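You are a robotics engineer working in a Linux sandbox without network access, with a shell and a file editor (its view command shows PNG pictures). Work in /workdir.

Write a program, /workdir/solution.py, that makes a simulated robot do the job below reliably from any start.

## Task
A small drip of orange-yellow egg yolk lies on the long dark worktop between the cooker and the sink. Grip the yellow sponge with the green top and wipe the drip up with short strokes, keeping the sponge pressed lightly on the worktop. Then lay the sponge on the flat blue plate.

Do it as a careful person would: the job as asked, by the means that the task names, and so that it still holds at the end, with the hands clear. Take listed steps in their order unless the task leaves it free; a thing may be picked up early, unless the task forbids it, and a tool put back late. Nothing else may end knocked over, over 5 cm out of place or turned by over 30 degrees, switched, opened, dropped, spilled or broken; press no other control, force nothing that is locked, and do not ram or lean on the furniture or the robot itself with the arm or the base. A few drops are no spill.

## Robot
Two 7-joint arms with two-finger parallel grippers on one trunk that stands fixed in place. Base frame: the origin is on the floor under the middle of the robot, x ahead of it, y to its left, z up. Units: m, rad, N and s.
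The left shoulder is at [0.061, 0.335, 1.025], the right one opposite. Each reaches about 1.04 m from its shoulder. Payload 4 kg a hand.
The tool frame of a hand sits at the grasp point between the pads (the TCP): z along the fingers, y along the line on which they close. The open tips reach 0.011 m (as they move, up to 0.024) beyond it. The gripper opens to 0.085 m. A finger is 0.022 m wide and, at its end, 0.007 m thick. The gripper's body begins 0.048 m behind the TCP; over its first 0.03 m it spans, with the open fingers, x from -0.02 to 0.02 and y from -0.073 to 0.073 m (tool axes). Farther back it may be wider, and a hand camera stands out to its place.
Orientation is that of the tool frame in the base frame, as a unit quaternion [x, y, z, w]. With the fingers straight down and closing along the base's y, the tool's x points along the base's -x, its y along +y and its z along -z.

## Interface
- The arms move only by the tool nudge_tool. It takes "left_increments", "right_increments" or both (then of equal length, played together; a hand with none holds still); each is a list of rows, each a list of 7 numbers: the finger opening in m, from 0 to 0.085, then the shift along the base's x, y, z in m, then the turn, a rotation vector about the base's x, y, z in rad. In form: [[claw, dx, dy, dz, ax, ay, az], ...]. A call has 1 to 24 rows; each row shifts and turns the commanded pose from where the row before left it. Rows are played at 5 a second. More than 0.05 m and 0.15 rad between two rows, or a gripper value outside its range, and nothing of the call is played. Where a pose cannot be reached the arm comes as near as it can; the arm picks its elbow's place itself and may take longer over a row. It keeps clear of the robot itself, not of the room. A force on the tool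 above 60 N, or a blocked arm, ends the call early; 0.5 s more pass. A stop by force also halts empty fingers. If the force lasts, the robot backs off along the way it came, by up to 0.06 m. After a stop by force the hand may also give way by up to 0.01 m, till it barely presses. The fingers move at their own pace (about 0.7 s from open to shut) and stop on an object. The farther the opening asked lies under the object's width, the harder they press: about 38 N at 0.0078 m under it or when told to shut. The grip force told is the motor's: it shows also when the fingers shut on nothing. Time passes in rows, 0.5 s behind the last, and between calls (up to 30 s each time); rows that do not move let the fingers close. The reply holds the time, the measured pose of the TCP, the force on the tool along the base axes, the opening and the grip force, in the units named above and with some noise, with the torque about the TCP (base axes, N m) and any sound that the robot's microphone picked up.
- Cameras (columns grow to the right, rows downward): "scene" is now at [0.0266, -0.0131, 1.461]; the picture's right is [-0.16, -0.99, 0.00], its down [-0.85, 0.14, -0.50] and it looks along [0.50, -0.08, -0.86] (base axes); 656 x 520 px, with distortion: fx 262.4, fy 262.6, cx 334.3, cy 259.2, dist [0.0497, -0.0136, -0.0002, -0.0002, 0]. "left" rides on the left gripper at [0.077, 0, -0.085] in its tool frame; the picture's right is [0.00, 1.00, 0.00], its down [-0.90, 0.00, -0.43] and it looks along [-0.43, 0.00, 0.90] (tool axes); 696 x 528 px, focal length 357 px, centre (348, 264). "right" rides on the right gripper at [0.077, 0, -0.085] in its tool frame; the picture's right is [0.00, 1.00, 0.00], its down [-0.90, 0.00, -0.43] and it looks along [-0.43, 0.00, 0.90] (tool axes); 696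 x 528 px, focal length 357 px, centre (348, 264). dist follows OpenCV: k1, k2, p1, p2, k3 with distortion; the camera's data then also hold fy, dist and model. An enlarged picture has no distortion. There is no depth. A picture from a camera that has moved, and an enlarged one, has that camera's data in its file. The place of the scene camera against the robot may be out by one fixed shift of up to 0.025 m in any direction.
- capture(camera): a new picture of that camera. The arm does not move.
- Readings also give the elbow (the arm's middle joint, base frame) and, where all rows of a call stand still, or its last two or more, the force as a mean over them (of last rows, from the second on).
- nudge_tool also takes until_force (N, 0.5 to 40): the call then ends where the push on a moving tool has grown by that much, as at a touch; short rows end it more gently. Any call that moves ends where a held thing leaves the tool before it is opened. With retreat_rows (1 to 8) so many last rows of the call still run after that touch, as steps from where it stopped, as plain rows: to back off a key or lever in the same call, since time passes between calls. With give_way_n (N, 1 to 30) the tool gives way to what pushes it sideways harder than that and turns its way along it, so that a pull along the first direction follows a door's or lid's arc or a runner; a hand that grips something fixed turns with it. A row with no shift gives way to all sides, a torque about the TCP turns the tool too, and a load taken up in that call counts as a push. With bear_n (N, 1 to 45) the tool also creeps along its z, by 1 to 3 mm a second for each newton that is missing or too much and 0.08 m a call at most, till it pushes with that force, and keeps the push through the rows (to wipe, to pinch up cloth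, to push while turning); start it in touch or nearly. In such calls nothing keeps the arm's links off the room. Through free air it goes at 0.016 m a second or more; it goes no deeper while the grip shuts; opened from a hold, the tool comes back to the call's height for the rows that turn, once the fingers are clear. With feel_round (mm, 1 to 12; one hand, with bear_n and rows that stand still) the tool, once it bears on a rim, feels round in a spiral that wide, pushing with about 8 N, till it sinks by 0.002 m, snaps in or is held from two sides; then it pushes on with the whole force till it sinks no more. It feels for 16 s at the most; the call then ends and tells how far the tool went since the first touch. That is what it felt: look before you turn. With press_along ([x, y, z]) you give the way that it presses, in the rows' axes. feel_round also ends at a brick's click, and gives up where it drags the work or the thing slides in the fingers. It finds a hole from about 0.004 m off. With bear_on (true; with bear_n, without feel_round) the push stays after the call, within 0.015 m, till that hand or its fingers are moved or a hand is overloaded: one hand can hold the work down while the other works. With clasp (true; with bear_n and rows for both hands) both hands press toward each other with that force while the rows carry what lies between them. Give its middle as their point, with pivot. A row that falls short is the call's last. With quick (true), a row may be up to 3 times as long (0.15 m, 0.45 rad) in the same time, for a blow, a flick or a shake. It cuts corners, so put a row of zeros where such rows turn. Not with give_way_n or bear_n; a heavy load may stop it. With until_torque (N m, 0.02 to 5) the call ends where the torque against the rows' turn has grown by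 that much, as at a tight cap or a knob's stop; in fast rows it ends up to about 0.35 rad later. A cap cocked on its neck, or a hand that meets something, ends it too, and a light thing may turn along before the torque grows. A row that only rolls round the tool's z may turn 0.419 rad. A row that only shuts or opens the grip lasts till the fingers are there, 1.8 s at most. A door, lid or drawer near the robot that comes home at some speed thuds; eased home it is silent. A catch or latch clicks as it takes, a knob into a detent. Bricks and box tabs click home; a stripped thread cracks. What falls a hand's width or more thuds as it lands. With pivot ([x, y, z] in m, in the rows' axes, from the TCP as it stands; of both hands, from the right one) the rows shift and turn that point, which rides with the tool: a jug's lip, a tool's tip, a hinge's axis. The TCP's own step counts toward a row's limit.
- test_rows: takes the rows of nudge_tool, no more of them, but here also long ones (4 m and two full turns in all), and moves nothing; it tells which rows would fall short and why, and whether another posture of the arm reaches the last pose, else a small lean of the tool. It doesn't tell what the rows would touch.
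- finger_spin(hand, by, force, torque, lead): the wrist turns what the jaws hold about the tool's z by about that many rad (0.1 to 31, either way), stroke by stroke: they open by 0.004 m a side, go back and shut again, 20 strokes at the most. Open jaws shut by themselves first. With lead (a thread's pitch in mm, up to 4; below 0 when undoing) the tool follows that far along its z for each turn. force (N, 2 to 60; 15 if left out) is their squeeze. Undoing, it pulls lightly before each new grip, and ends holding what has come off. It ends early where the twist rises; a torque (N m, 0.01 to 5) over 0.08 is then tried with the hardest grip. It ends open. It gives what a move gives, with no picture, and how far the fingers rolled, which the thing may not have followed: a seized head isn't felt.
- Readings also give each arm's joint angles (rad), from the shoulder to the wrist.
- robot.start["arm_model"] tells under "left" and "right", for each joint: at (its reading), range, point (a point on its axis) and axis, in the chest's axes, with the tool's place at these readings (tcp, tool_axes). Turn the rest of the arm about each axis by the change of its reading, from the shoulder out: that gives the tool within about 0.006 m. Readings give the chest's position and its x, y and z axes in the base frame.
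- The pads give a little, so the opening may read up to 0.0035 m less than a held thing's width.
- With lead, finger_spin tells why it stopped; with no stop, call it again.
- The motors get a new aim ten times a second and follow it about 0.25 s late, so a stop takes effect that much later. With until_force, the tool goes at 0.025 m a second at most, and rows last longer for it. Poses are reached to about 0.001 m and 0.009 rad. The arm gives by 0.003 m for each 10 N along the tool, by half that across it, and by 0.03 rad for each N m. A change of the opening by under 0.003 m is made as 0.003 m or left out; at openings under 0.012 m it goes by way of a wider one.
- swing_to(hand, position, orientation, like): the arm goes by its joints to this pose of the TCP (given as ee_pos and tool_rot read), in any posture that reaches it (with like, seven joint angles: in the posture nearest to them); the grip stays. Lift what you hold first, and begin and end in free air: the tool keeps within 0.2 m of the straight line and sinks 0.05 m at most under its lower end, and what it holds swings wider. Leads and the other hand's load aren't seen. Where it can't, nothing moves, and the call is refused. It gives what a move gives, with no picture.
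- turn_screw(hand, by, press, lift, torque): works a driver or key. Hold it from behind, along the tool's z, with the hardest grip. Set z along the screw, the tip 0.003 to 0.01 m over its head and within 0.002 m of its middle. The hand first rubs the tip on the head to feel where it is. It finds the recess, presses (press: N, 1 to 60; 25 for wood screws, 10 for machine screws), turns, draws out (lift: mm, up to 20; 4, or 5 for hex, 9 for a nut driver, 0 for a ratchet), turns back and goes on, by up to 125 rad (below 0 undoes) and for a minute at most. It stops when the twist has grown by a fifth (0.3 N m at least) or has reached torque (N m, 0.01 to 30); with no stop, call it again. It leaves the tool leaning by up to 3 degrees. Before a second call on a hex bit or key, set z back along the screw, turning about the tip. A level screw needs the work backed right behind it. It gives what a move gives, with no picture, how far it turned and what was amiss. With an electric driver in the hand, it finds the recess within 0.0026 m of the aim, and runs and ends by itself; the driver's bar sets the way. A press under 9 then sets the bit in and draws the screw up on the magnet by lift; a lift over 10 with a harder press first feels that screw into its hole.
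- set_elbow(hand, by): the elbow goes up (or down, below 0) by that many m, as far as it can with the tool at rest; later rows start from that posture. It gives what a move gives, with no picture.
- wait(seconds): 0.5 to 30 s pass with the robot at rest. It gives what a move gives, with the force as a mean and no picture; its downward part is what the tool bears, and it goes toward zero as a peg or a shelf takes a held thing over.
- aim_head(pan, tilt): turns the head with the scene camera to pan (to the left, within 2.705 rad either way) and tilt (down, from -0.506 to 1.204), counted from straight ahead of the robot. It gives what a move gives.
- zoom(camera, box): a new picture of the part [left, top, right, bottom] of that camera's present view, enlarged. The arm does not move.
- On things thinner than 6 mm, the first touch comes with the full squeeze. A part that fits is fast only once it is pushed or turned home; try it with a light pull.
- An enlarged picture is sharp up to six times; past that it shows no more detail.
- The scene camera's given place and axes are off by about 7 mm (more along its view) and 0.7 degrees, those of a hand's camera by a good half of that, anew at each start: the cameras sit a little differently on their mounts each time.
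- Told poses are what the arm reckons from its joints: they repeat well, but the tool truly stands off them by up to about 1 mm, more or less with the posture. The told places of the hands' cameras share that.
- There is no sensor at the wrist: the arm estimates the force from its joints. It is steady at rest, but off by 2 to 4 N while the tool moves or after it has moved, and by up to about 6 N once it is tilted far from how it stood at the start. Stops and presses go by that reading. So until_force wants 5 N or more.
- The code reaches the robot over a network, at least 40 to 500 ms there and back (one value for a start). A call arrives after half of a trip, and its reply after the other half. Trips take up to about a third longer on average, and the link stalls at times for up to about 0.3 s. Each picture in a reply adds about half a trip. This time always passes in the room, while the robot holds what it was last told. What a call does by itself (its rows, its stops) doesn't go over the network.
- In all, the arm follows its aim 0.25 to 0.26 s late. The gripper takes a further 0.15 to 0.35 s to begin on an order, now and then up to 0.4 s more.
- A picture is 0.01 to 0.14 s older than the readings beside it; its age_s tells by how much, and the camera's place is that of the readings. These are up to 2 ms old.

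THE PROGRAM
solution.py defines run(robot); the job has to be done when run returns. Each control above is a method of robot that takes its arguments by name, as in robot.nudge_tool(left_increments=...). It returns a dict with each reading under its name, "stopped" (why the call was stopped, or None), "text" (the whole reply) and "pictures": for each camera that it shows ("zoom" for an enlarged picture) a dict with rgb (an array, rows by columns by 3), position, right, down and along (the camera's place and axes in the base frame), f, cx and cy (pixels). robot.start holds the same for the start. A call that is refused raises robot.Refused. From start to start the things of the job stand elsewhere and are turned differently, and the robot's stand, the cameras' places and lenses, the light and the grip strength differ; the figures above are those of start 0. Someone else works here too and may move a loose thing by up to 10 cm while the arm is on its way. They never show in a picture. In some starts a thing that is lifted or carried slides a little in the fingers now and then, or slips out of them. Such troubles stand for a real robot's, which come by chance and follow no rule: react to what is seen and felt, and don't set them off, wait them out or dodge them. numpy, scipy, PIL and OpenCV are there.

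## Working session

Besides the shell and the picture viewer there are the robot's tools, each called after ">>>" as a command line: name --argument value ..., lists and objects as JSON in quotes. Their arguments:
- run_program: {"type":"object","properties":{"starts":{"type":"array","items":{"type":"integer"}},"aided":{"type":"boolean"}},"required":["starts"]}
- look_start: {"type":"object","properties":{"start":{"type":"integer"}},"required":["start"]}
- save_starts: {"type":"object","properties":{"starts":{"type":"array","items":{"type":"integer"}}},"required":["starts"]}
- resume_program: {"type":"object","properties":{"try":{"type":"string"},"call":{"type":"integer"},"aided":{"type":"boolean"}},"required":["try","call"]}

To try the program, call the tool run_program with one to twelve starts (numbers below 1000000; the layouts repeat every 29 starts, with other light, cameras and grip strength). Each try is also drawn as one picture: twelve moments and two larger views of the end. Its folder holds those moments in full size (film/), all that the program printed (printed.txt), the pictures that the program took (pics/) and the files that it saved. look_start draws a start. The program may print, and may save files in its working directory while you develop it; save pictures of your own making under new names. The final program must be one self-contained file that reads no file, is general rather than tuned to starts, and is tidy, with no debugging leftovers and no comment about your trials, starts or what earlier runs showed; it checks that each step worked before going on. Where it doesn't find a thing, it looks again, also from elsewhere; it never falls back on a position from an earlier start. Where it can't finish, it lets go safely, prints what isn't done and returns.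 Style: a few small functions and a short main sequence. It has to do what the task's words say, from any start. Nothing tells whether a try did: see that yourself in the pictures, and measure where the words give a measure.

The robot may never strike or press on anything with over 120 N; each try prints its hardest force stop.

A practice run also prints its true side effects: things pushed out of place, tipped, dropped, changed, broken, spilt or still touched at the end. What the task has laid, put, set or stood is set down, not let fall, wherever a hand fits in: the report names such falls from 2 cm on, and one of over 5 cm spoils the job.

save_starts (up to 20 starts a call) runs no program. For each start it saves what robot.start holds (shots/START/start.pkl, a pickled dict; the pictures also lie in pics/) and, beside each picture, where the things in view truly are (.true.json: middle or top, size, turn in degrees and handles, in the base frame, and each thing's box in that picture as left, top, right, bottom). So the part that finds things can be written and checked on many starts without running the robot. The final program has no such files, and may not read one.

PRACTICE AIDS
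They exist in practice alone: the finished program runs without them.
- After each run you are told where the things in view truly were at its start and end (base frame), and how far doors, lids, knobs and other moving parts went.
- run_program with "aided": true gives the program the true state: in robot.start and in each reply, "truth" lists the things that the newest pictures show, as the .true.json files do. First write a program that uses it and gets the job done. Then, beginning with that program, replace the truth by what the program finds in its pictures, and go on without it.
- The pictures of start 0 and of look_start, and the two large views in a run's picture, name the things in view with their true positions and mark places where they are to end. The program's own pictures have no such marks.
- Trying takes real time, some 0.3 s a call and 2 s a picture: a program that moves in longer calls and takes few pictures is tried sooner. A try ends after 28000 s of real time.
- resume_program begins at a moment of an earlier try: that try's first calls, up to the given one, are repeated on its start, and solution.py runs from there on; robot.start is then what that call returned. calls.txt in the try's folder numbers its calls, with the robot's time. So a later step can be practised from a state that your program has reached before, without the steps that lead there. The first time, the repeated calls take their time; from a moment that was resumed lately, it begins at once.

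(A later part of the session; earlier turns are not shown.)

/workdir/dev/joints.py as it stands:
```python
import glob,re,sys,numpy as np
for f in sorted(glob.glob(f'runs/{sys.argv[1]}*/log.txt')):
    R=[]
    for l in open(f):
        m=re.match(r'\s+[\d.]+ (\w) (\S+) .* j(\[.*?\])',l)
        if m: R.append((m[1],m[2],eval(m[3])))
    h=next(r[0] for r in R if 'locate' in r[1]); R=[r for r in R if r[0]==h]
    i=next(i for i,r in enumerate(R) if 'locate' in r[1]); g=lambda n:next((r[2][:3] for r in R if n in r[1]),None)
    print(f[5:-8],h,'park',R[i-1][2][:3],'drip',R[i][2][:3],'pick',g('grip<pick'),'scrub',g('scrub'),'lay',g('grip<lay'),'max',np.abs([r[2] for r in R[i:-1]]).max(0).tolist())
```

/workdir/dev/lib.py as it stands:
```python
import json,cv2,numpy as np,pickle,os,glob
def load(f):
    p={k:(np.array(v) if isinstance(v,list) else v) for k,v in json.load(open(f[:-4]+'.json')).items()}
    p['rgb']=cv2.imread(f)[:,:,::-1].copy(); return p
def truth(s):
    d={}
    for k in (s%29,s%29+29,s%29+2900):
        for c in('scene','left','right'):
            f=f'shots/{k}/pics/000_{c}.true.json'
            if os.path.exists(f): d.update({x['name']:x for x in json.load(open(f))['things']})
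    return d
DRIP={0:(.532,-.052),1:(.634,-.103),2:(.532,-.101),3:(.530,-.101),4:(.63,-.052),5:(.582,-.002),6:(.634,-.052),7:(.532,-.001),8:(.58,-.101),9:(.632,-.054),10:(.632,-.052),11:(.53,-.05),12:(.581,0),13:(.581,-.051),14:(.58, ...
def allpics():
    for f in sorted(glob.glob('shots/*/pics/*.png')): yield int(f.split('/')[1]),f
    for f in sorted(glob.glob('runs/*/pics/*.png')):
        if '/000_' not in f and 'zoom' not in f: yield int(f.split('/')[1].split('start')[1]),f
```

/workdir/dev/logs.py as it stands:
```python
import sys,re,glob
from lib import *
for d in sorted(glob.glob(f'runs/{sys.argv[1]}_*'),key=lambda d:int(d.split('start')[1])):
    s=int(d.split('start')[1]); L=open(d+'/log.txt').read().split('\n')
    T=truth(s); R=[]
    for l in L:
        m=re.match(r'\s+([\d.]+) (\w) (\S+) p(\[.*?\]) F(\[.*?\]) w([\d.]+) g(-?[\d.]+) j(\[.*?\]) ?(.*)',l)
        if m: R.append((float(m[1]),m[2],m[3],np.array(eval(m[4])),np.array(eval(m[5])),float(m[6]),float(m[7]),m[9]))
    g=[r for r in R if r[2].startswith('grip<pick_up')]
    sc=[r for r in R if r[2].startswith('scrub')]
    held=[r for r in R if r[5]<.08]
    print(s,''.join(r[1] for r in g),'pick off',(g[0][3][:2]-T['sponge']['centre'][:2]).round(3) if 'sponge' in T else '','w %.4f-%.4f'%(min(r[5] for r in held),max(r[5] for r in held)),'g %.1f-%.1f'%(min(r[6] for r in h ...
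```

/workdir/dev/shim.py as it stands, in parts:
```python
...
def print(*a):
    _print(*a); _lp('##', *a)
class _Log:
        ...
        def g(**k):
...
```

View /workdir/dev/m0.png

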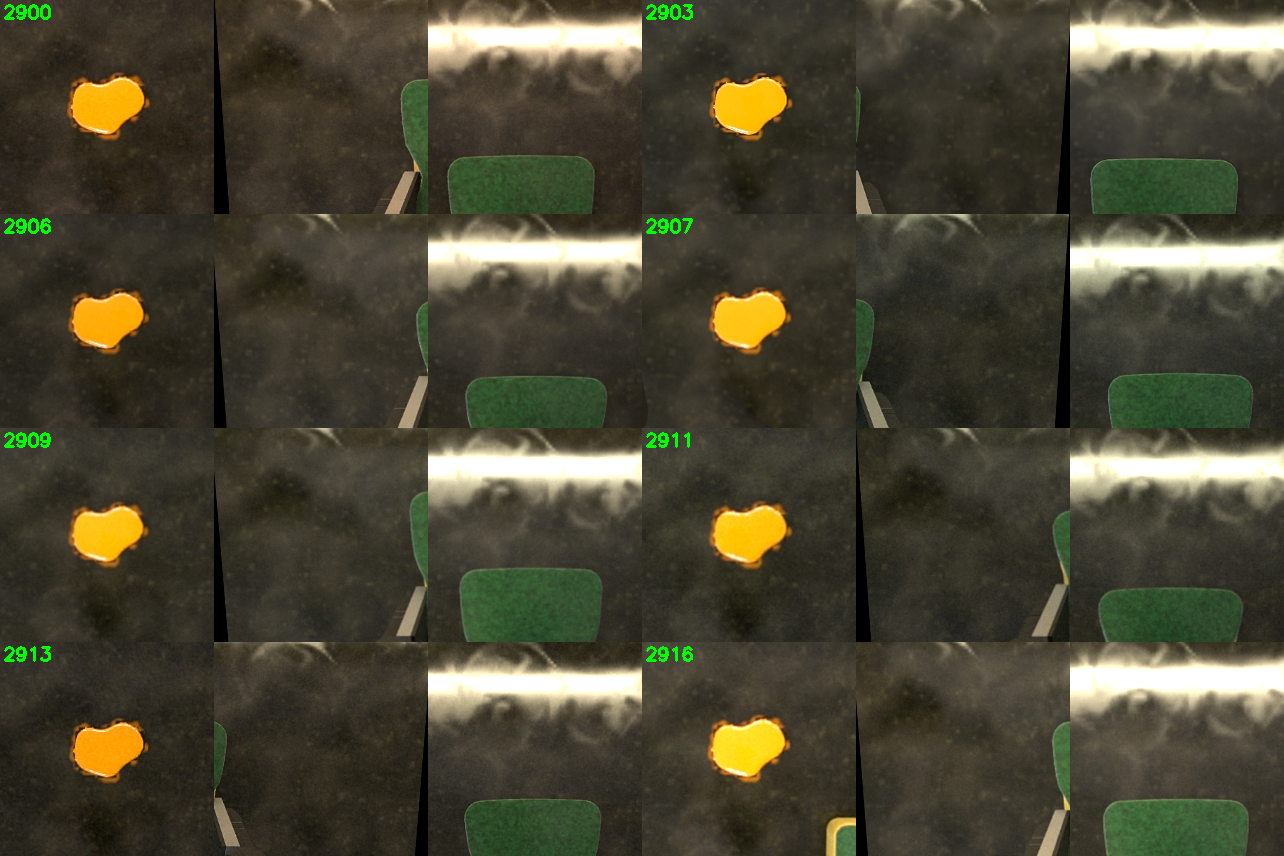

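>>> run_program --starts '[2911,40,290001,290010,290019,290002,580015,580018,580005,870012,870008,870014]'

```text
start 2911: the program ran to its end; ended at 127 s after 60 calls; force stops 0; side effects: none; picture: runs/009_start2911/film.png
truly, at the start (base frame, m): sponge middle [0.564, -0.25, 0.93]; side plate middle [0.468, 0.21, 0.924], turned 86.0 degrees; bread slice middle [0.737, 0.117, 0.938]; wooden board middle [0.735, 0.05, 0.922], turned -90.0 degrees; bread slice middle [0.738, -0.016, 0.938]; drawer cabinet top drawer middle [0.598, 0.299, 0.782], slid to 0.0 (shut 0.0, open 0.4); egg middle [0.712, -0.238, 0.94], turned 101.0 degrees; pasta bowl middle [0.74, -0.23, 0.936], turned -90.0 degrees; turner middle [0.79, 0.265, 0.924], turned 180.0 degrees; egg middle [0.757, -0.249, 0.94], turned -110.0 degrees; egg middle [0.758, -0.199, 0.94], turned -128.0 degrees
truly, at the end (base frame, m): sponge middle [0.469, 0.211, 0.936]; side plate middle [0.468, 0.21, 0.924], turned 86.0 degrees; front right burner knob middle [0.5, 0.668, 0.901], turned to 0.0 degrees (shut 0.0, open 300.0); rear right burner knob middle [0.5, 0.757, 0.901], turned to 0.0 degrees (shut 0.0, open 300.0); mug middle [0.72, -0.5, 0.961], turned -120.0 degrees; mug middle [0.75, -0.62, 0.961], turned -145.0 degrees; wide cabinet drawer middle [0.594, -0.403, 0.781], slid to 0.0 (shut 0.0, open 0.4); dinner plate middle [0.765, 0.43, 0.926], turned -90.0 degrees
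truly, parts that move: drawer cabinet top drawer slides from 0 (shut) to 400 (open) mm: 0 at the start, 0 to 0 on the way, 0 at the end; wide cabinet drawer slides from 0 (shut) to 400 (open) mm: 0 at the start, 0 to 0 on the way, 0 at the end; front right burner knob turns from 0 (shut) to 300 (open) degrees: 0 at the start, 0 to 0 on the way, 0 at the end; rear right burner knob turns from 0 (shut) to 300 (open) degrees: 0 at the start, 0 to 0 on the way, 0 at the end; cane syrup bottle flip lid turns from 0 (shut) to 150 (open) degrees: -0 at the start, -0 to -0 on the way, -0 at the end; dial turns from 0 (shut) to 355 (open) degrees: 0 at the start, 0 to 0 on the way, 0 at the end; drawer cabinet middle drawer slides from 0 (shut) to 400 (open) mm: 0 at the start, 0 to 0 on the way, 0 at the end
The drip is wiped up.
The sponge lies on the plate.

start 40: the program ran to its end; ended at 169 s after 72 calls; force stops 0; side effects: none; picture: runs/009_start40/film.png
truly, at the start (base frame, m): sponge middle [0.564, -0.25, 0.93]; side plate middle [0.468, 0.21, 0.924], turned 86.0 degrees; egg middle [0.712, -0.238, 0.94], turned 101.0 degrees; bread slice middle [0.737, 0.117, 0.938]; wooden board middle [0.735, 0.05, 0.922], turned -90.0 degrees; pasta bowl middle [0.74, -0.23, 0.936], turned -90.0 degrees; bread slice middle [0.738, -0.016, 0.938]; egg middle [0.758, -0.199, 0.94], turned -128.0 degrees; egg middle [0.757, -0.249, 0.94], turned -110.0 degrees; drawer cabinet top drawer middle [0.598, 0.299, 0.782], slid to 0.0 (shut 0.0, open 0.4); turner middle [0.79, 0.265, 0.924], turned -180.0 degrees; wide cabinet drawer middle [0.595, -0.403, 0.781], slid to 0.0 (shut 0.0, open 0.4)
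truly, at the end (base frame, m): sponge middle [0.466, 0.205, 0.936]; side plate middle [0.468, 0.21, 0.924], turned 86.0 degrees; front right burner knob middle [0.5, 0.668, 0.901], turned to 0.0 degrees (shut 0.0, open 300.0); rear right burner knob middle [0.5, 0.757, 0.901], turned to 0.0 degrees (shut 0.0, open 300.0); mug middle [0.72, -0.5, 0.961], turned -120.0 degrees; mug middle [0.75, -0.62, 0.961], turned -145.0 degrees; wide cabinet drawer middle [0.595, -0.403, 0.781], slid to 0.0 (shut 0.0, open 0.4); dinner plate middle [0.765, 0.43, 0.926], turned -90.0 degrees
truly, parts that move: drawer cabinet top drawer slides from 0 (shut) to 400 (open) mm: 0 at the start, 0 to 0 on the way, 0 at the end; wide cabinet drawer slides from 0 (shut) to 400 (open) mm: 0 at the start, 0 to 0 on the way, 0 at the end; front right burner knob turns from 0 (shut) to 300 (open) degrees: 0 at the start, 0 to 0 on the way, 0 at the end; rear right burner knob turns from 0 (shut) to 300 (open) degrees: 0 at the start, 0 to 0 on the way, 0 at the end; cane syrup bottle flip lid turns from 0 (shut) to 150 (open) degrees: -0 at the start, -0 to -0 on the way, -0 at the end; dial turns from 0 (shut) to 355 (open) degrees: 0 at the start, 0 to 0 on the way, 0 at the end; drawer cabinet middle drawer slides from 0 (shut) to 400 (open) mm: 0 at the start, 0 to 0 on the way, 0 at the end
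The drip is wiped up.
The sponge lies on the plate.

start 290001: the program ran to its end; ended at 157 s after 72 calls; force stops 0; side effects: none; picture: runs/009_start290001/film.png
truly, at the start (base frame, m): sponge middle [0.657, -0.3, 0.93]; side plate middle [0.603, 0.292, 0.924], turned -179.0 degrees
truly, at the end (base frame, m): sponge middle [0.6, 0.291, 0.936]; side plate middle [0.603, 0.292, 0.924], turned -179.0 degrees; front right burner knob middle [0.6, 0.618, 0.901], turned to 0.0 degrees (shut 0.0, open 300.0); rear right burner knob middle [0.6, 0.707, 0.901], turned to 0.0 degrees (shut 0.0, open 300.0); oven dial middle [0.589, 0.815, 0.899], turned to 0.0 degrees (shut 0.0, open 280.0)
truly, parts that move: front right burner knob turns from 0 (shut) to 300 (open) degrees: 0 at the start, 0 to 0 on the way, 0 at the end; rear right burner knob turns from 0 (shut) to 300 (open) degrees: 0 at the start, 0 to 0 on the way, 0 at the end; oven dial turns from 0 (shut) to 280 (open) degrees: 0 at the start, 0 to 0 on the way, 0 at the end; cane syrup bottle flip lid turns from 0 (shut) to 150 (open) degrees: -0 at the start, -0 to -0 on the way, -0 at the end; wide cabinet drawer slides from 0 (shut) to 400 (open) mm: 0 at the start, 0 to 0 on the way, 0 at the end; dial turns from 0 (shut) to 355 (open) degrees: 0 at the start, 0 to 0 on the way, 0 at the end; drawer cabinet top drawer slides from 0 (shut) to 400 (open) mm: 0 at the start, 0 to 0 on the way, 0 at the end; drawer cabinet middle drawer slides from 0 (shut) to 400 (open) mm: 0 at the start, 0 to 0 on the way, 0 at the end
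Taking the job up again: the plate is beyond this hand's reach
The drip is wiped up.
The sponge lies on the plate.

start 290010: the program ran to its end; ended at 130 s after 59 calls; force stops 0; side effects: none; picture: runs/009_start290010/film.png
truly, at the start (base frame, m): sponge middle [0.615, -0.219, 0.93]; side plate middle [0.585, 0.365, 0.924], turned -85.0 degrees; egg middle [0.812, -0.238, 0.94], turned 101.0 degrees; pasta bowl middle [0.84, -0.23, 0.936], turned -90.0 degrees
truly, at the end (base frame, m): sponge middle [0.584, 0.367, 0.936]; side plate middle [0.585, 0.365, 0.924], turned -85.0 degrees; front right burner knob middle [0.6, 0.668, 0.901], turned to 0.0 degrees (shut 0.0, open 300.0); rear right burner knob middle [0.6, 0.757, 0.901], turned to 0.0 degrees (shut 0.0, open 300.0); oven dial middle [0.589, 0.865, 0.899], turned to 0.0 degrees (shut 0.0, open 280.0)
truly, parts that move: wide cabinet drawer slides from 0 (shut) to 400 (open) mm: 0 at the start, 0 to 0 on the way, 0 at the end; front right burner knob turns from 0 (shut) to 300 (open) degrees: 0 at the start, 0 to 0 on the way, 0 at the end; rear right burner knob turns from 0 (shut) to 300 (open) degrees: 0 at the start, 0 to 0 on the way, 0 at the end; oven dial turns from 0 (shut) to 280 (open) degrees: 0 at the start, 0 to 0 on the way, 0 at the end; cane syrup bottle flip lid turns from 0 (shut) to 150 (open) degrees: -0 at the start, -0 to -0 on the way, -0 at the end; drawer cabinet top drawer slides from 0 (shut) to 400 (open) mm: 0 at the start, 0 to 0 on the way, 0 at the end; dial turns from 0 (shut) to 355 (open) degrees: 0 at the start, 0 to 0 on the way, 0 at the end; drawer cabinet middle drawer slides from 0 (shut) to 400 (open) mm: 0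 at the start, 0 to 0 on the way, 0 at the end
The drip is wiped up.
The sponge lies on the plate.

start 290019: the program ran to its end; ended at 134 s after 59 calls; force stops 0; side effects: none; picture: runs/009_start290019/film.png
truly, at the start (base frame, m): sponge middle [0.565, -0.225, 0.93]; side plate middle [0.572, 0.267, 0.924], turned -36.0 degrees
truly, at the end (base frame, m): sponge middle [0.571, 0.267, 0.936]; side plate middle [0.572, 0.267, 0.924], turned -36.0 degrees; front right burner knob middle [0.6, 0.668, 0.901], turned to 0.0 degrees (shut 0.0, open 300.0); rear right burner knob middle [0.6, 0.757, 0.901], turned to 0.0 degrees (shut 0.0, open 300.0); oven dial middle [0.589, 0.865, 0.899], turned to 0.0 degrees (shut 0.0, open 280.0)
truly, parts that move: front right burner knob turns from 0 (shut) to 300 (open) degrees: 0 at the start, 0 to 0 on the way, 0 at the end; rear right burner knob turns from 0 (shut) to 300 (open) degrees: 0 at the start, 0 to 0 on the way, 0 at the end; oven dial turns from 0 (shut) to 280 (open) degrees: 0 at the start, 0 to 0 on the way, 0 at the end; cane syrup bottle flip lid turns from 0 (shut) to 150 (open) degrees: -0 at the start, -0 to -0 on the way, -0 at the end; drawer cabinet top drawer slides from 0 (shut) to 400 (open) mm: 0 at the start, 0 to 0 on the way, 0 at the end; wide cabinet drawer slides from 0 (shut) to 400 (open) mm: 0 at the start, 0 to 0 on the way, 0 at the end; drawer cabinet middle drawer slides from 0 (shut) to 400 (open) mm: 0 at the start, 0 to 0 on the way, 0 at the end
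The drip is wiped up.
The sponge lies on the plate.

start 290002: the program ran to its end; ended at 130 s after 60 calls; force stops 0; side effects: none; picture: runs/009_start290002/film.png
truly, at the start (base frame, m): sponge middle [0.423, -0.085, 0.93]; side plate middle [0.46, 0.141, 0.924], turned -180.0 degrees; egg middle [0.712, -0.288, 0.94], turned 101.0 degrees; pasta bowl middle [0.74, -0.28, 0.936], turned -90.0 degrees; egg middle [0.758, -0.249, 0.94], turned -128.0 degrees; egg middle [0.757, -0.299, 0.94], turned -110.0 degrees; bread slice middle [0.738, -0.066, 0.938]
truly, at the end (base frame, m): sponge middle [0.458, 0.141, 0.936]; side plate middle [0.46, 0.141, 0.924], turned -180.0 degrees; front right burner knob middle [0.5, 0.618, 0.901], turned to 0.0 degrees (shut 0.0, open 300.0); rear right burner knob middle [0.5, 0.707, 0.901], turned to 0.0 degrees (shut 0.0, open 300.0); oven dial middle [0.489, 0.815, 0.899], turned to 0.0 degrees (shut 0.0, open 280.0); mug middle [0.72, -0.55, 0.961], turned -120.0 degrees; wide cabinet drawer middle [0.594, -0.453, 0.781], slid to 0.0 (shut 0.0, open 0.4); mug middle [0.75, -0.67, 0.961], turned -145.0 degrees; egg middle [0.712, -0.288, 0.94], turned 101.0 degrees
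truly, parts that move: wide cabinet drawer slides from 0 (shut) to 400 (open) mm: 0 at the start, 0 to 0 on the way, 0 at the end; front right burner knob turns from 0 (shut) to 300 (open) degrees: 0 at the start, 0 to 0 on the way, 0 at the end; rear right burner knob turns from 0 (shut) to 300 (open) degrees: 0 at the start, 0 to 0 on the way, 0 at the end; oven dial turns from 0 (shut) to 280 (open) degrees: 0 at the start, 0 to 0 on the way, 0 at the end; cane syrup bottle flip lid turns from 0 (shut) to 150 (open) degrees: -0 at the start, -0 to -0 on the way, -0 at the end; drawer cabinet top drawer slides from 0 (shut) to 400 (open) mm: 0 at the start, 0 to 0 on the way, 0 at the end; drawer cabinet middle drawer slides from 0 (shut) to 400 (open) mm: 0 at the start, 0 to 0 on the way, 0 at the end
The drip is wiped up.
The sponge lies on the plate.

start 580015: the program ran to its end; ended at 128 s after 60 calls; force stops 0; side effects: none; picture: runs/009_start580015/film.png
truly, at the start (base frame, m): sponge middle [0.575, -0.367, 0.93]; side plate middle [0.54, 0.31, 0.924], turned 5.0 degrees; bread slice middle [0.787, 0.117, 0.938]; wooden board middle [0.785, 0.05, 0.922], turned -90.0 degrees; egg middle [0.762, -0.238, 0.94], turned 101.0 degrees; drawer cabinet top drawer middle [0.648, 0.299, 0.782], slid to 0.0 (shut 0.0, open 0.4); bread slice middle [0.788, -0.016, 0.938]; pasta bowl middle [0.79, -0.23, 0.936], turned -90.0 degrees; egg middle [0.808, -0.199, 0.94], turned -128.0 degrees; egg middle [0.807, -0.249, 0.94], turned -110.0 degrees
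truly, at the end (base frame, m): sponge middle [0.54, 0.311, 0.936]; side plate middle [0.54, 0.31, 0.924], turned 5.0 degrees; front right burner knob middle [0.55, 0.668, 0.901], turned to 0.0 degrees (shut 0.0, open 300.0); rear right burner knob middle [0.55, 0.757, 0.901], turned to 0.0 degrees (shut 0.0, open 300.0); oven dial middle [0.539, 0.865, 0.899], turned to 0.0 degrees (shut 0.0, open 280.0); mug middle [0.77, -0.5, 0.961], turned -120.0 degrees; mug middle [0.8, -0.62, 0.961], turned -145.0 degrees; wide cabinet drawer middle [0.644, -0.403, 0.781], slid to 0.0 (shut 0.0, open 0.4)
truly, parts that move: drawer cabinet top drawer slides from 0 (shut) to 400 (open) mm: 0 at the start, 0 to 0 on the way, 0 at the end; wide cabinet drawer slides from 0 (shut) to 400 (open) mm: 0 at the start, 0 to 0 on the way, 0 at the end; front right burner knob turns from 0 (shut) to 300 (open) degrees: 0 at the start, 0 to 0 on the way, 0 at the end; rear right burner knob turns from 0 (shut) to 300 (open) degrees: 0 at the start, 0 to 0 on the way, 0 at the end; oven dial turns from 0 (shut) to 280 (open) degrees: 0 at the start, 0 to 0 on the way, 0 at the end; cane syrup bottle flip lid turns from 0 (shut) to 150 (open) degrees: -0 at the start, -0 to -0 on the way, -0 at the end; dial turns from 0 (shut) to 355 (open) degrees: 0 at the start, 0 to 0 on the way, 0 at the end; drawer cabinet middle drawer slides from 0 (shut) to 400 (open) mm: 0 at the start, 0 to 0 on the way, 0 at the end
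The drip is wiped up.
The sponge lies on the plate.

start 580018: the program ran to its end; ended at 183 s after 71 calls; force stops 0; side effects: none; picture: runs/009_start580018/film.png
truly, at the start (base frame, m): sponge middle [0.634, -0.195, 0.93]; side plate middle [0.603, 0.144, 0.924], turned 6.0 degrees
truly, at the end (base frame, m): sponge middle [0.602, 0.144, 0.936]; side plate middle [0.603, 0.144, 0.924], turned 6.0 degrees; front right burner knob middle [0.6, 0.668, 0.901], turned to 0.0 degrees (shut 0.0, open 300.0); rear right burner knob middle [0.6, 0.757, 0.901], turned to 0.0 degrees (shut 0.0, open 300.0); oven dial middle [0.589, 0.865, 0.899], turned to 0.0 degrees (shut 0.0, open 280.0)
truly, parts that move: front right burner knob turns from 0 (shut) to 300 (open) degrees: 0 at the start, 0 to 0 on the way, 0 at the end; rear right burner knob turns from 0 (shut) to 300 (open) degrees: 0 at the start, 0 to 0 on the way, 0 at the end; oven dial turns from 0 (shut) to 280 (open) degrees: 0 at the start, 0 to 0 on the way, 0 at the end; cane syrup bottle flip lid turns from 0 (shut) to 150 (open) degrees: -0 at the start, -0 to -0 on the way, -0 at the end; wide cabinet drawer slides from 0 (shut) to 400 (open) mm: 0 at the start, 0 to 0 on the way, 0 at the end; dial turns from 0 (shut) to 355 (open) degrees: 0 at the start, 0 to 0 on the way, 0 at the end; drawer cabinet top drawer slides from 0 (shut) to 400 (open) mm: 0 at the start, 0 to 0 on the way, 0 at the end; drawer cabinet middle drawer slides from 0 (shut) to 400 (open) mm: 0 at the start, 0 to 0 on the way, 0 at the end
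The drip is wiped up.
The sponge lies on the plate.

start 580005: the program ran to its end; ended at 138 s after 59 calls; force stops 0; side effects: none; picture: runs/009_start580005/film.png
truly, at the start (base frame, m): sponge middle [0.46, -0.023, 0.93]; side plate middle [0.55, 0.27, 0.924], turned -90.0 degrees; bread slice middle [0.787, 0.167, 0.938]; drawer cabinet top drawer middle [0.649, 0.349, 0.782], slid to 0.0 (shut 0.0, open 0.4); wooden board middle [0.785, 0.1, 0.922], turned -90.0 degrees
truly, at the end (base frame, m): sponge middle [0.543, 0.272, 0.936]; side plate middle [0.55, 0.27, 0.924], turned -90.0 degrees; front right burner knob middle [0.55, 0.718, 0.901], turned to 0.0 degrees (shut 0.0, open 300.0); rear right burner knob middle [0.55, 0.807, 0.901], turned to 0.0 degrees (shut 0.0, open 300.0); mug middle [0.77, -0.45, 0.961], turned -120.0 degrees; mug middle [0.8, -0.57, 0.961], turned -145.0 degrees
truly, parts that move: drawer cabinet top drawer slides from 0 (shut) to 400 (open) mm: 0 at the start, 0 to 0 on the way, 0 at the end; wide cabinet drawer slides from 0 (shut) to 400 (open) mm: 0 at the start, 0 to 0 on the way, 0 at the end; front right burner knob turns from 0 (shut) to 300 (open) degrees: 0 at the start, 0 to 0 on the way, 0 at the end; rear right burner knob turns from 0 (shut) to 300 (open) degrees: 0 at the start, 0 to 0 on the way, 0 at the end; cane syrup bottle flip lid turns from 0 (shut) to 150 (open) degrees: -0 at the start, -0 to -0 on the way, -0 at the end; drawer cabinet middle drawer slides from 0 (shut) to 400 (open) mm: 0 at the start, 0 to 0 on the way, 0 at the end
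The drip is wiped up.
The sponge lies on the plate.

start 870012: the program ran to its end; ended at 154 s after 75 calls; force stops 0; side effects: none; picture: runs/009_start870012/film.png
truly, at the start (base frame, m): sponge middle [0.474, -0.188, 0.93]; side plate middle [0.522, 0.465, 0.924], turned 8.0 degrees; egg middle [0.762, -0.188, 0.94], turned 101.0 degrees; bread slice middle [0.788, 0.034, 0.938]; pasta bowl middle [0.79, -0.18, 0.936], turned -90.0 degrees; egg middle [0.808, -0.149, 0.94], turned -128.0 degrees; egg middle [0.807, -0.199, 0.94], turned -110.0 degrees; wooden board middle [0.785, 0.1, 0.922], turned -90.0 degrees; bread slice middle [0.787, 0.167, 0.938]
truly, at the end (base frame, m): sponge middle [0.517, 0.464, 0.936]; side plate middle [0.522, 0.465, 0.924], turned 8.0 degrees; front right burner knob middle [0.55, 0.718, 0.901], turned to 0.0 degrees (shut 0.0, open 300.0); rear right burner knob middle [0.55, 0.807, 0.901], turned to 0.0 degrees (shut 0.0, open 300.0); mug middle [0.77, -0.45, 0.961], turned -120.0 degrees; mug middle [0.8, -0.57, 0.961], turned -145.0 degrees
truly, parts that move: wide cabinet drawer slides from 0 (shut) to 400 (open) mm: 0 at the start, 0 to 0 on the way, 0 at the end; front right burner knob turns from 0 (shut) to 300 (open) degrees: 0 at the start, 0 to 0 on the way, 0 at the end; rear right burner knob turns from 0 (shut) to 300 (open) degrees: 0 at the start, 0 to 0 on the way, 0 at the end; cane syrup bottle flip lid turns from 0 (shut) to 150 (open) degrees: -0 at the start, -0 to -0 on the way, -0 at the end; drawer cabinet top drawer slides from 0 (shut) to 400 (open) mm: 0 at the start, 0 to 0 on the way, 0 at the end; drawer cabinet middle drawer slides from 0 (shut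) to 400 (open) mm: 0 at the start, 0 to 0 on the way, 0 at the end
Taking the job up again: the plate is beyond this hand's reach
The drip is wiped up.
The sponge lies on the plate.

start 870008: the program ran to its end; ended at 168 s after 76 calls; force stops 0; side effects: none; picture: runs/009_start870008/film.png
truly, at the start (base frame, m): sponge middle [0.56, -0.4, 0.93]; side plate middle [0.551, 0.335, 0.924], turned -174.0 degrees
truly, at the end (base frame, m): sponge middle [0.555, 0.335, 0.936]; side plate middle [0.551, 0.335, 0.924], turned -174.0 degrees; front right burner knob middle [0.55, 0.618, 0.901], turned to 0.0 degrees (shut 0.0, open 300.0); rear right burner knob middle [0.55, 0.707, 0.901], turned to 0.0 degrees (shut 0.0, open 300.0); oven dial middle [0.539, 0.815, 0.899], turned to 0.0 degrees (shut 0.0, open 280.0); mug middle [0.77, -0.55, 0.961], turned -120.0 degrees; wide cabinet drawer middle [0.645, -0.453, 0.781], slid to 0.0 (shut 0.0, open 0.4)
truly, parts that move: wide cabinet drawer slides from 0 (shut) to 400 (open) mm: 0 at the start, 0 to 0 on the way, 0 at the end; front right burner knob turns from 0 (shut) to 300 (open) degrees: 0 at the start, 0 to 0 on the way, 0 at the end; rear right burner knob turns from 0 (shut) to 300 (open) degrees: 0 at the start, 0 to 0 on the way, 0 at the end; oven dial turns from 0 (shut) to 280 (open) degrees: 0 at the start, 0 to 0 on the way, 0 at the end; cane syrup bottle flip lid turns from 0 (shut) to 150 (open) degrees: -0 at the start, -0 to -0 on the way, -0 at the end; dial turns from 0 (shut) to 355 (open) degrees: 0 at the start, 0 to 0 on the way, 0 at the end; drawer cabinet top drawer slides from 0 (shut) to 400 (open) mm: 0 at the start, 0 to 0 on the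 way, 0 at the end; drawer cabinet middle drawer slides from 0 (shut) to 400 (open) mm: 0 at the start, 0 to 0 on the way, 0 at the end
Taking the job up again: the plate is beyond this hand's reach
The drip is wiped up.
The sponge lies on the plate.

start 870014: the program ran to its end; ended at 152 s after 59 calls; force stops 0; side effects: none; picture: runs/009_start870014/film.png
truly, at the start (base frame, m): sponge middle [0.458, -0.262, 0.93]; side plate middle [0.557, 0.415, 0.924], turned -87.0 degrees; egg middle [0.762, -0.238, 0.94], turned 101.0 degrees; pasta bowl middle [0.79, -0.23, 0.936], turned -90.0 degrees; bread slice middle [0.787, 0.117, 0.938]; egg middle [0.808, -0.199, 0.94], turned -128.0 degrees; bread slice middle [0.788, -0.016, 0.938]; egg middle [0.807, -0.249, 0.94], turned -110.0 degrees; wooden board middle [0.785, 0.05, 0.922], turned -90.0 degrees; drawer cabinet top drawer middle [0.648, 0.299, 0.782], slid to 0.0 (shut 0.0, open 0.4)
truly, at the end (base frame, m): sponge middle [0.555, 0.415, 0.936]; side plate middle [0.557, 0.415, 0.924], turned -87.0 degrees; front right burner knob middle [0.55, 0.668, 0.901], turned to 0.0 degrees (shut 0.0, open 300.0); rear right burner knob middle [0.55, 0.757, 0.901], turned to 0.0 degrees (shut 0.0, open 300.0); oven dial middle [0.539, 0.865, 0.899], turned to 0.0 degrees (shut 0.0, open 280.0); mug middle [0.77, -0.5, 0.961], turned -120.0 degrees; mug middle [0.8, -0.62, 0.961], turned -145.0 degrees; wide cabinet drawer middle [0.644, -0.403, 0.781], slid to 0.0 (shut 0.0, open 0.4)
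truly, parts that move: drawer cabinet top drawer slides from 0 (shut) to 400 (open) mm: 0 at the start, 0 to 0 on the way, 0 at the end; wide cabinet drawer slides from 0 (shut) to 400 (open) mm: 0 at the start, 0 to 0 on the way, 0 at the end; front right burner knob turns from 0 (shut) to 300 (open) degrees: 0 at the start, 0 to 0 on the way, 0 at the end; rear right burner knob turns from 0 (shut) to 300 (open) degrees: 0 at the start, 0 to 0 on the way, 0 at the end; oven dial turns from 0 (shut) to 280 (open) degrees: 0 at the start, 0 to 0 on the way, 0 at the end; cane syrup bottle flip lid turns from 0 (shut) to 150 (open) degrees: -0 at the start, -0 to -0 on the way, -0 at the end; drawer cabinet middle drawer slides from 0 (shut) to 400 (open) mm: 0 at the start, 0 to 0 on the way, 0 at the end
The drip is wiped up.
The sponge lies on the plate.
```

```bash
cd /workdir && python3 dev/clean.py 009 && python3 dev/logs.py 009 | cut -c1-112 && python3 dev/joints.py 009 | sed 's/ pick.*max/ max/' && grep -h swing runs/009*/log.txt | cut -c1-140 | head -8; python3 -c "
import cv2
im=cv2.imread('dev/m0.png'); cv2.imwrite('dev/m1.png',cv2.resize(im,None,fx=.75,fy=.75,interpolation=cv2.INTER_AREA))"
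```

```text
40 spot [ 0.528 -0.052] inspections 4 yolk px [1610, 41, 0, 0] [0, 0]
2911 spot [ 0.531 -0.052] inspections 3 yolk px [1728, 0, 0] [0, 0]
290001 spot [ 0.631 -0.096] inspections 3 yolk px [1577, 0, 0] [0, 0]
290002 spot [ 0.53  -0.101] inspections 3 yolk px [1639, 0, 0] [0, 0]
290010 spot [ 0.632 -0.052] inspections 3 yolk px [1656, 0, 0] [0, 0]
290019 spot [ 0.629 -0.05 ] inspections 3 yolk px [1699, 0, 0] [0, 0]
580005 spot [0.58  0.001] inspections 3 yolk px [1603, 0, 0] [0, 0]
580015 spot [ 0.582 -0.053] inspections 3 yolk px [1853, 0, 0] [0, 0]
580018 spot [ 0.628 -0.045] inspections 4 yolk px [1663, 5, 0, 0] [0, 0]
870008 spot [ 0.579 -0.103] inspections 3 yolk px [1774, 0, 0] [0, 0]
870012 spot [0.576 0.003] inspections 3 yolk px [1698, 0, 0] [0, 0]
870014 spot [ 0.583 -0.053] inspections 3 yolk px [1737, 0, 0] [0, 0]
40 r pick off [ 0.002 -0.004] w 0.0488-0.0492 g 3.4-5.9 scrub z 0.9452-0.9505 Fz -1.6-4.4 [] []
2911 r pick off [-0.    -0.001] w 0.0477-0.0480 g 4.1-7.4 scrub z 0.9436-0.9475 Fz 2.4-6.3 [] []
290001 rl pick off [0.005 0.004] w 0.0484-0.0488 g 3.8-6.1 scrub z 0.9457-0.9475 Fz 2.9-4.8 ["Taking the job up 
290002 l pick off [-0.001  0.004] w 0.0479-0.0493 g 3.8-6.7 scrub z 0.9445-0.9473 Fz 2.8-6.1 [] []
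290010 l pick off [-0.001  0.   ] w 0.0480-0.0492 g 3.8-6.9 scrub z 0.9454-0.9487 Fz 1.9-7.0 [] []
290019 r pick off [-0.004 -0.005] w 0.0407-0.0493 g 2.9-7.6 scrub z 0.9429-0.9470 Fz 0.8-5.1 [] []
580005 l pick off [0.001 0.005] w 0.0480-0.0488 g 4.0-6.7 scrub z 0.9447-0.9483 Fz 4.2-8.5 [] []
580015 r pick off [ 0.    -0.002] w 0.0481-0.0487 g 3.7-6.9 scrub z 0.9440-0.9477 Fz 4.0-6.6 [] []
580018 r pick off [-0.004  0.006] w 0.0476-0.0493 g 4.0-6.7 scrub z 0.9439-0.9466 Fz 1.6-4.7 [] []
870008 rl pick off [-0.004 -0.   ] w 0.0484-0.0492 g 3.6-6.4 scrub z 0.9428-0.9471 Fz 3.2-6.5 ["Taking the job u
870012 rl pick off [-0.005 -0.004] w 0.0462-0.0490 g 4.1-6.6 scrub z 0.9452-0.9486 Fz 2.5-5.1 ["Taking the job u
870014 l pick off [ 0.    -0.001] w 0.0480-0.0493 g 3.5-6.8 scrub z 0.9463-0.9491 Fz 3.5-7.2 [] []
009_start290001 r park [-0.6, -0.1, 0.0] drip [0.1, 0.5, -0.6] max [0.3, 0.9, 0.6, 1.9, 0.9, 1.8, 2.0]
009_start290002 l park [-0.3, -0.2, 0.3] drip [0.6, 0.6, -0.6] max [1.1, 0.7, 1.4, 2.2, 0.9, 1.2, 1.6]
009_start290010 l park [-0.4, -0.2, 0.2] drip [0.5, 0.6, -0.5] max [0.9, 1.0, 0.7, 2.0, 0.8, 1.1, 1.3]
009_start290019 r park [-0.3, -0.2, 0.2] drip [0.4, 0.5, -0.4] max [0.9, 0.9, 1.4, 1.9, 0.6, 1.1, 1.2]
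009_start2911 r park [-0.3, -0.2, 0.2] drip [0.3, 0.3, -0.6] max [0.7, 1.1, 1.5, 2.1, 0.9, 1.6, 1.5]
009_start40 r park [-0.4, -0.2, 0.2] drip [0.3, 0.3, -0.6] max [0.7, 1.1, 1.5, 2.1, 0.9, 1.6, 1.5]
009_start580005 l park [-0.8, -0.1, -0.1] drip [0.2, 0.6, -0.9] max [2.2, 1.2, 2.1, 2.1, 1.1, 1.4, 1.6]
009_start580015 r park [-0.4, -0.2, 0.2] drip [0.3, 0.4, -0.5] max [1.2, 1.0, 1.4, 2.0, 0.8, 1.1, 1.3]
009_start580018 r park [-0.6, -0.1, -0.0] drip [0.2, 0.5, -0.6] max [0.8, 0.8, 0.9, 1.9, 0.9, 1.0, 1.3]
009_start870008 r park [-0.6, -0.1, -0.0] drip [0.0, 0.3, -0.8] max [0.7, 1.0, 0.9, 2.0, 1.0, 1.1, 1.3]
009_start870012 r park [-0.3, -0.2, 0.2] drip [0.4, 0.5, -0.5] max [1.3, 0.6, 1.7, 2.1, 0.8, 1.1, 1.4]
009_start870014 l park [-0.8, -0.1, -0.1] drip [0.4, 0.7, -0.9] max [2.4, 1.2, 2.1, 2.0, 1.1, 1.3, 1.6]
  157.1 l swing<park<let_go p[0.3999, 0.5495, 1.1266] F[-0.1, 1.7, 1.1] w0.0851 g0.1 j[-0.4, -0.2, 0.2, 1.9, 0.0, 0.9, -0.0] 
   10.8 r swing<park<let_go p[0.3999, -0.5496, 1.126] F[-0.2, 0.9, -0.8] w0.0851 g0.0 j[-0.3, -0.2, 0.2, 1.9, 0.0, 0.9, -0.0] 
  129.9 l swing<park<let_go p[0.4002, 0.5499, 1.126] F[-1.3, 0.1, 0.4] w0.0851 g0.0 j[-0.4, -0.2, 0.2, 1.9, 0.1, 0.9, -0.0] 
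  129.7 l swing<park<let_go p[0.4001, 0.5505, 1.1256] F[0.1, 0.1, 1.2] w0.0852 g0.1 j[-0.4, -0.1, 0.2, 1.9, 0.0, 0.9, -0.0] 
   13.6 r swing<park<let_go p[0.4006, -0.5498, 1.126] F[0.5, 0.0, 0.2] w0.0853 g0.1 j[-0.3, -0.2, 0.2, 1.9, 0.1, 0.9, -0.1] 
   10.6 r swing<park<let_go p[0.3996, -0.5495, 1.1258] F[1.6, -1.0, -0.2] w0.0852 g0.0 j[-0.4, -0.2, 0.2, 1.9, 0.0, 0.9, -0.0] 
  138.3 l swing<park<let_go p[0.4002, 0.5495, 1.126] F[0.5, -1.6, 0.4] w0.0852 g0.0 j[-0.4, -0.1, 0.2, 1.9, 0.0, 0.9, -0.0] 
   10.6 r swing<park<let_go p[0.4003, -0.5504, 1.1263] F[-0.7, 2.5, 1.3] w0.0853 g0.1 j[-0.4, -0.2, 0.2, 1.9, 0.0, 0.9, -0.0] 
```

View /workdir/dev/m1.png

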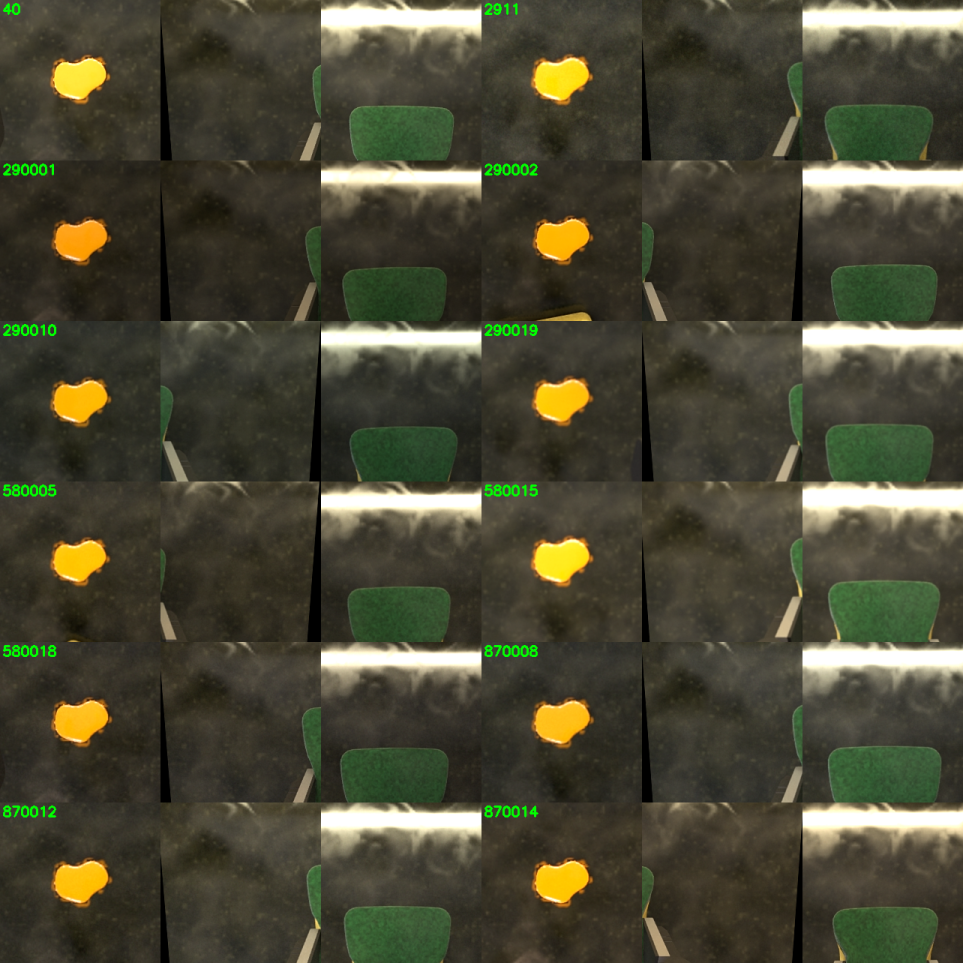

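```bash
cd /workdir && grep -E "scrub" runs/009_start40/log.txt | sed 's/ j\[.*\]//; s/<wipe_up//' | cut -c1-110 | head -22; echo; grep -vE "capture" runs/009_start290019/log.txt | sed 's/ j\[.*\]//; s/<wipe_up//' | cut -c1-110 | grep -B2 -A2 -E "w0.04[0-6]"
```

```text
   42.5 r go<touch_down<scrub p[0.5215, -0.0523, 0.9899] F[0.0, -1.9, -2.3] w0.0488 g3.4 
   43.5 r go<touch_down<scrub p[0.5219, -0.0529, 0.9763] F[-1.0, 0.4, -3.7] w0.0488 g3.9 
   46.2 r lower<touch_down<scrub p[0.5226, -0.0523, 0.9489] F[0.7, -0.6, 1.4] w0.0488 g5.0 stopped in row 10 (
   50.5 r scrub p[0.522, -0.053, 0.9494] F[-0.5, -0.3, -1.3] w0.0488 g4.9 
   54.9 r scrub p[0.5212, -0.0525, 0.948] F[0.0, -1.0, 2.1] w0.0492 g5.5 
   59.2 r scrub p[0.5209, -0.0342, 0.9483] F[0.3, -1.2, 1.9] w0.0492 g4.7 
   63.5 r scrub p[0.5216, -0.0534, 0.9491] F[-1.0, 0.5, 1.9] w0.0488 g5.0 
   67.8 r scrub p[0.5222, -0.0712, 0.9505] F[0.0, 2.7, 0.4] w0.0488 g4.7 
   72.2 r scrub p[0.5219, -0.0532, 0.95] F[1.4, -0.2, -1.6] w0.0488 g4.4 
   73.3 r go<rise<scrub p[0.5216, -0.0536, 0.9906] F[1.8, 1.4, -2.9] w0.0488 g3.8 
   77.4 r go<touch_down<scrub p[0.5381, -0.0099, 0.9916] F[0.2, 0.1, -1.2] w0.0488 g4.1 
   78.3 r go<touch_down<scrub p[0.5371, -0.0104, 0.976] F[0.1, 0.4, -1.5] w0.0488 g3.9 
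   81.1 r lower<touch_down<scrub p[0.5376, -0.0103, 0.9484] F[-0.7, -1.5, 0.2] w0.0488 g5.2 stopped in row 10 
   85.4 r scrub p[0.5367, -0.0101, 0.9467] F[-1.9, 0.7, 2.1] w0.0492 g4.8 
   89.7 r scrub p[0.5362, -0.01, 0.9465] F[-1.3, -0.1, 1.2] w0.0492 g5.5 
   94.0 r scrub p[0.5356, 0.0082, 0.9452] F[-2.5, -0.7, 3.8] w0.0492 g5.9 
   98.3 r scrub p[0.5365, -0.0096, 0.9455] F[-2.2, -1.7, 4.4] w0.0492 g5.8 
  102.7 r scrub p[0.5365, -0.028, 0.9463] F[-1.9, 0.7, 3.0] w0.0492 g5.1 
  107.0 r scrub p[0.536, -0.0099, 0.9465] F[-1.1, 0.1, 2.4] w0.0492 g5.4 
  108.1 r go<rise<scrub p[0.5371, -0.0104, 0.989] F[1.7, 0.9, -2.2] w0.0488 g4.1 
  114.2 r go<touch_down<scrub p[0.5205, -0.0517, 0.9902] F[3.0, -2.8, -2.3] w0.0488 g4.4 
  115.1 r go<touch_down<scrub p[0.5198, -0.0518, 0.9766] F[0.6, -0.7, -1.8] w0.0488 g4.5 

   26.0 r go<pick_up p[0.5599, -0.2293, 0.99] F[-1.2, -0.4, -2.4] w0.0851 g0.0 
   29.3 r lower<pick_up p[0.5601, -0.2295, 0.9462] F[0.1, 1.6, 0.6] w0.0851 g0.1 
   33.0 r grip<pick_up p[0.561, -0.2301, 0.9491] F[-1.5, -0.5, 4.9] w0.0407 g7.6 
   34.7 r go<rise<pick_up p[0.5607, -0.2293, 0.9882] F[-1.3, 0.3, -0.5] w0.0484 g4.2 
   38.0 r go<inspect p[0.5737, -0.1646, 0.9921] F[0.2, -0.3, -1.4] w0.0484 g4.2 
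```

```bash
cd /workdir && cat > dev/press.py <<'E'
import sys,re,glob,numpy as np
Z=[];allp=[];U=[]
for f in sorted(glob.glob(f'runs/{sys.argv[1]}*/log.txt')):
    R=[]
    for l in open(f):
        m=re.match(r'\s+([\d.]+) (\w) (\S+) p(\[.*?\]) F(\[.*?\]) w([\d.]+) g(-?[\d.]+)',l)
        if m and 'wipe_up' in m[3]: R.append((m[3],eval(m[4])[2],eval(m[5])[2],float(m[7]),m[2]))
    R=[r for r in R if r[4]==R[-1][4]]
    air=np.array([r[2] for r in R if r[0].startswith('go')]); sc=np.array([r[1:3] for r in R if r[0].startswith('scrub')]); td=[r[1] for r in R if r[0].startswith('lower')]
    P=sc[:,1]-air.mean(); Z.append((sc[:,0].mean(),P.mean(),air.std(),np.mean(td),sc[:,0].min(),sc[:,0].max())); allp+=[(z,p) for z,p in zip(sc[:,0],P)]
    U+=[(a[2]-air.mean(),b[2]-air.mean()) for a,b in zip(R,R[1:]) if a[0].startswith('go<touch') and b[0].startswith('go<touch')]
Z=np.array(Z); A=np.array(allp); U=np.array(U)
np.set_printoptions(precision=4,suppress=True,linewidth=200)
print('per try: mean z, press, air sd, touch z, zmin, zmax\n',Z.mean(0),'\n',Z.std(0),'\n',Z.min(0),'\n',Z.max(0))
z0=Z[:,0]+Z[:,1]/1000; print('contact z',z0.mean(),z0.std(),z0.min(),z0.max())
print('fit',np.polyfit(A[:,0],A[:,1],1),'press pct',np.percentile(A[:,1],[1,10,50,90,99]))
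print('unloaded err',U.mean(0),U.std(0),U.mean(1).std())
for lo in np.arange(.941,.951,.001):
    m=(A[:,0]>=lo)&(A[:,0]<lo+.001)
    if m.any(): print(round(lo,3),m.sum(),A[m,1].mean().round(1),A[m,1].std().round(1))
E
python3 dev/press.py '00[789]'
```

```text
per try: mean z, press, air sd, touch z, zmin, zmax
 [0.9462 4.5399 0.7248 0.9489 0.9446 0.9479] 
 [0.001  0.4062 0.194  0.0009 0.0012 0.001 ] 
 [0.9433 3.6678 0.3459 0.9472 0.9413 0.9465] 
 [0.9487 5.3098 1.1333 0.9508 0.9467 0.9507]
contact z 0.9507213046584264 0.000910277758228139 0.947609090909091 0.9523677777777778
fit [-483.6149  462.141 ] press pct [1.5805 3.2033 4.5091 5.8945 7.0405]
unloaded err [-0.0058  0.4639] [0.6212 0.731 ] 0.5107922866878746
0.941 3 5.9 0.5
0.942 8 5.9 0.9
0.943 11 6.1 1.1
0.944 59 5.4 1.1
0.945 107 5.0 0.7
0.946 126 4.4 0.8
0.947 92 3.9 0.8
0.948 37 3.6 0.9
0.949 9 2.9 0.9
0.95 4 1.7 0.7
```

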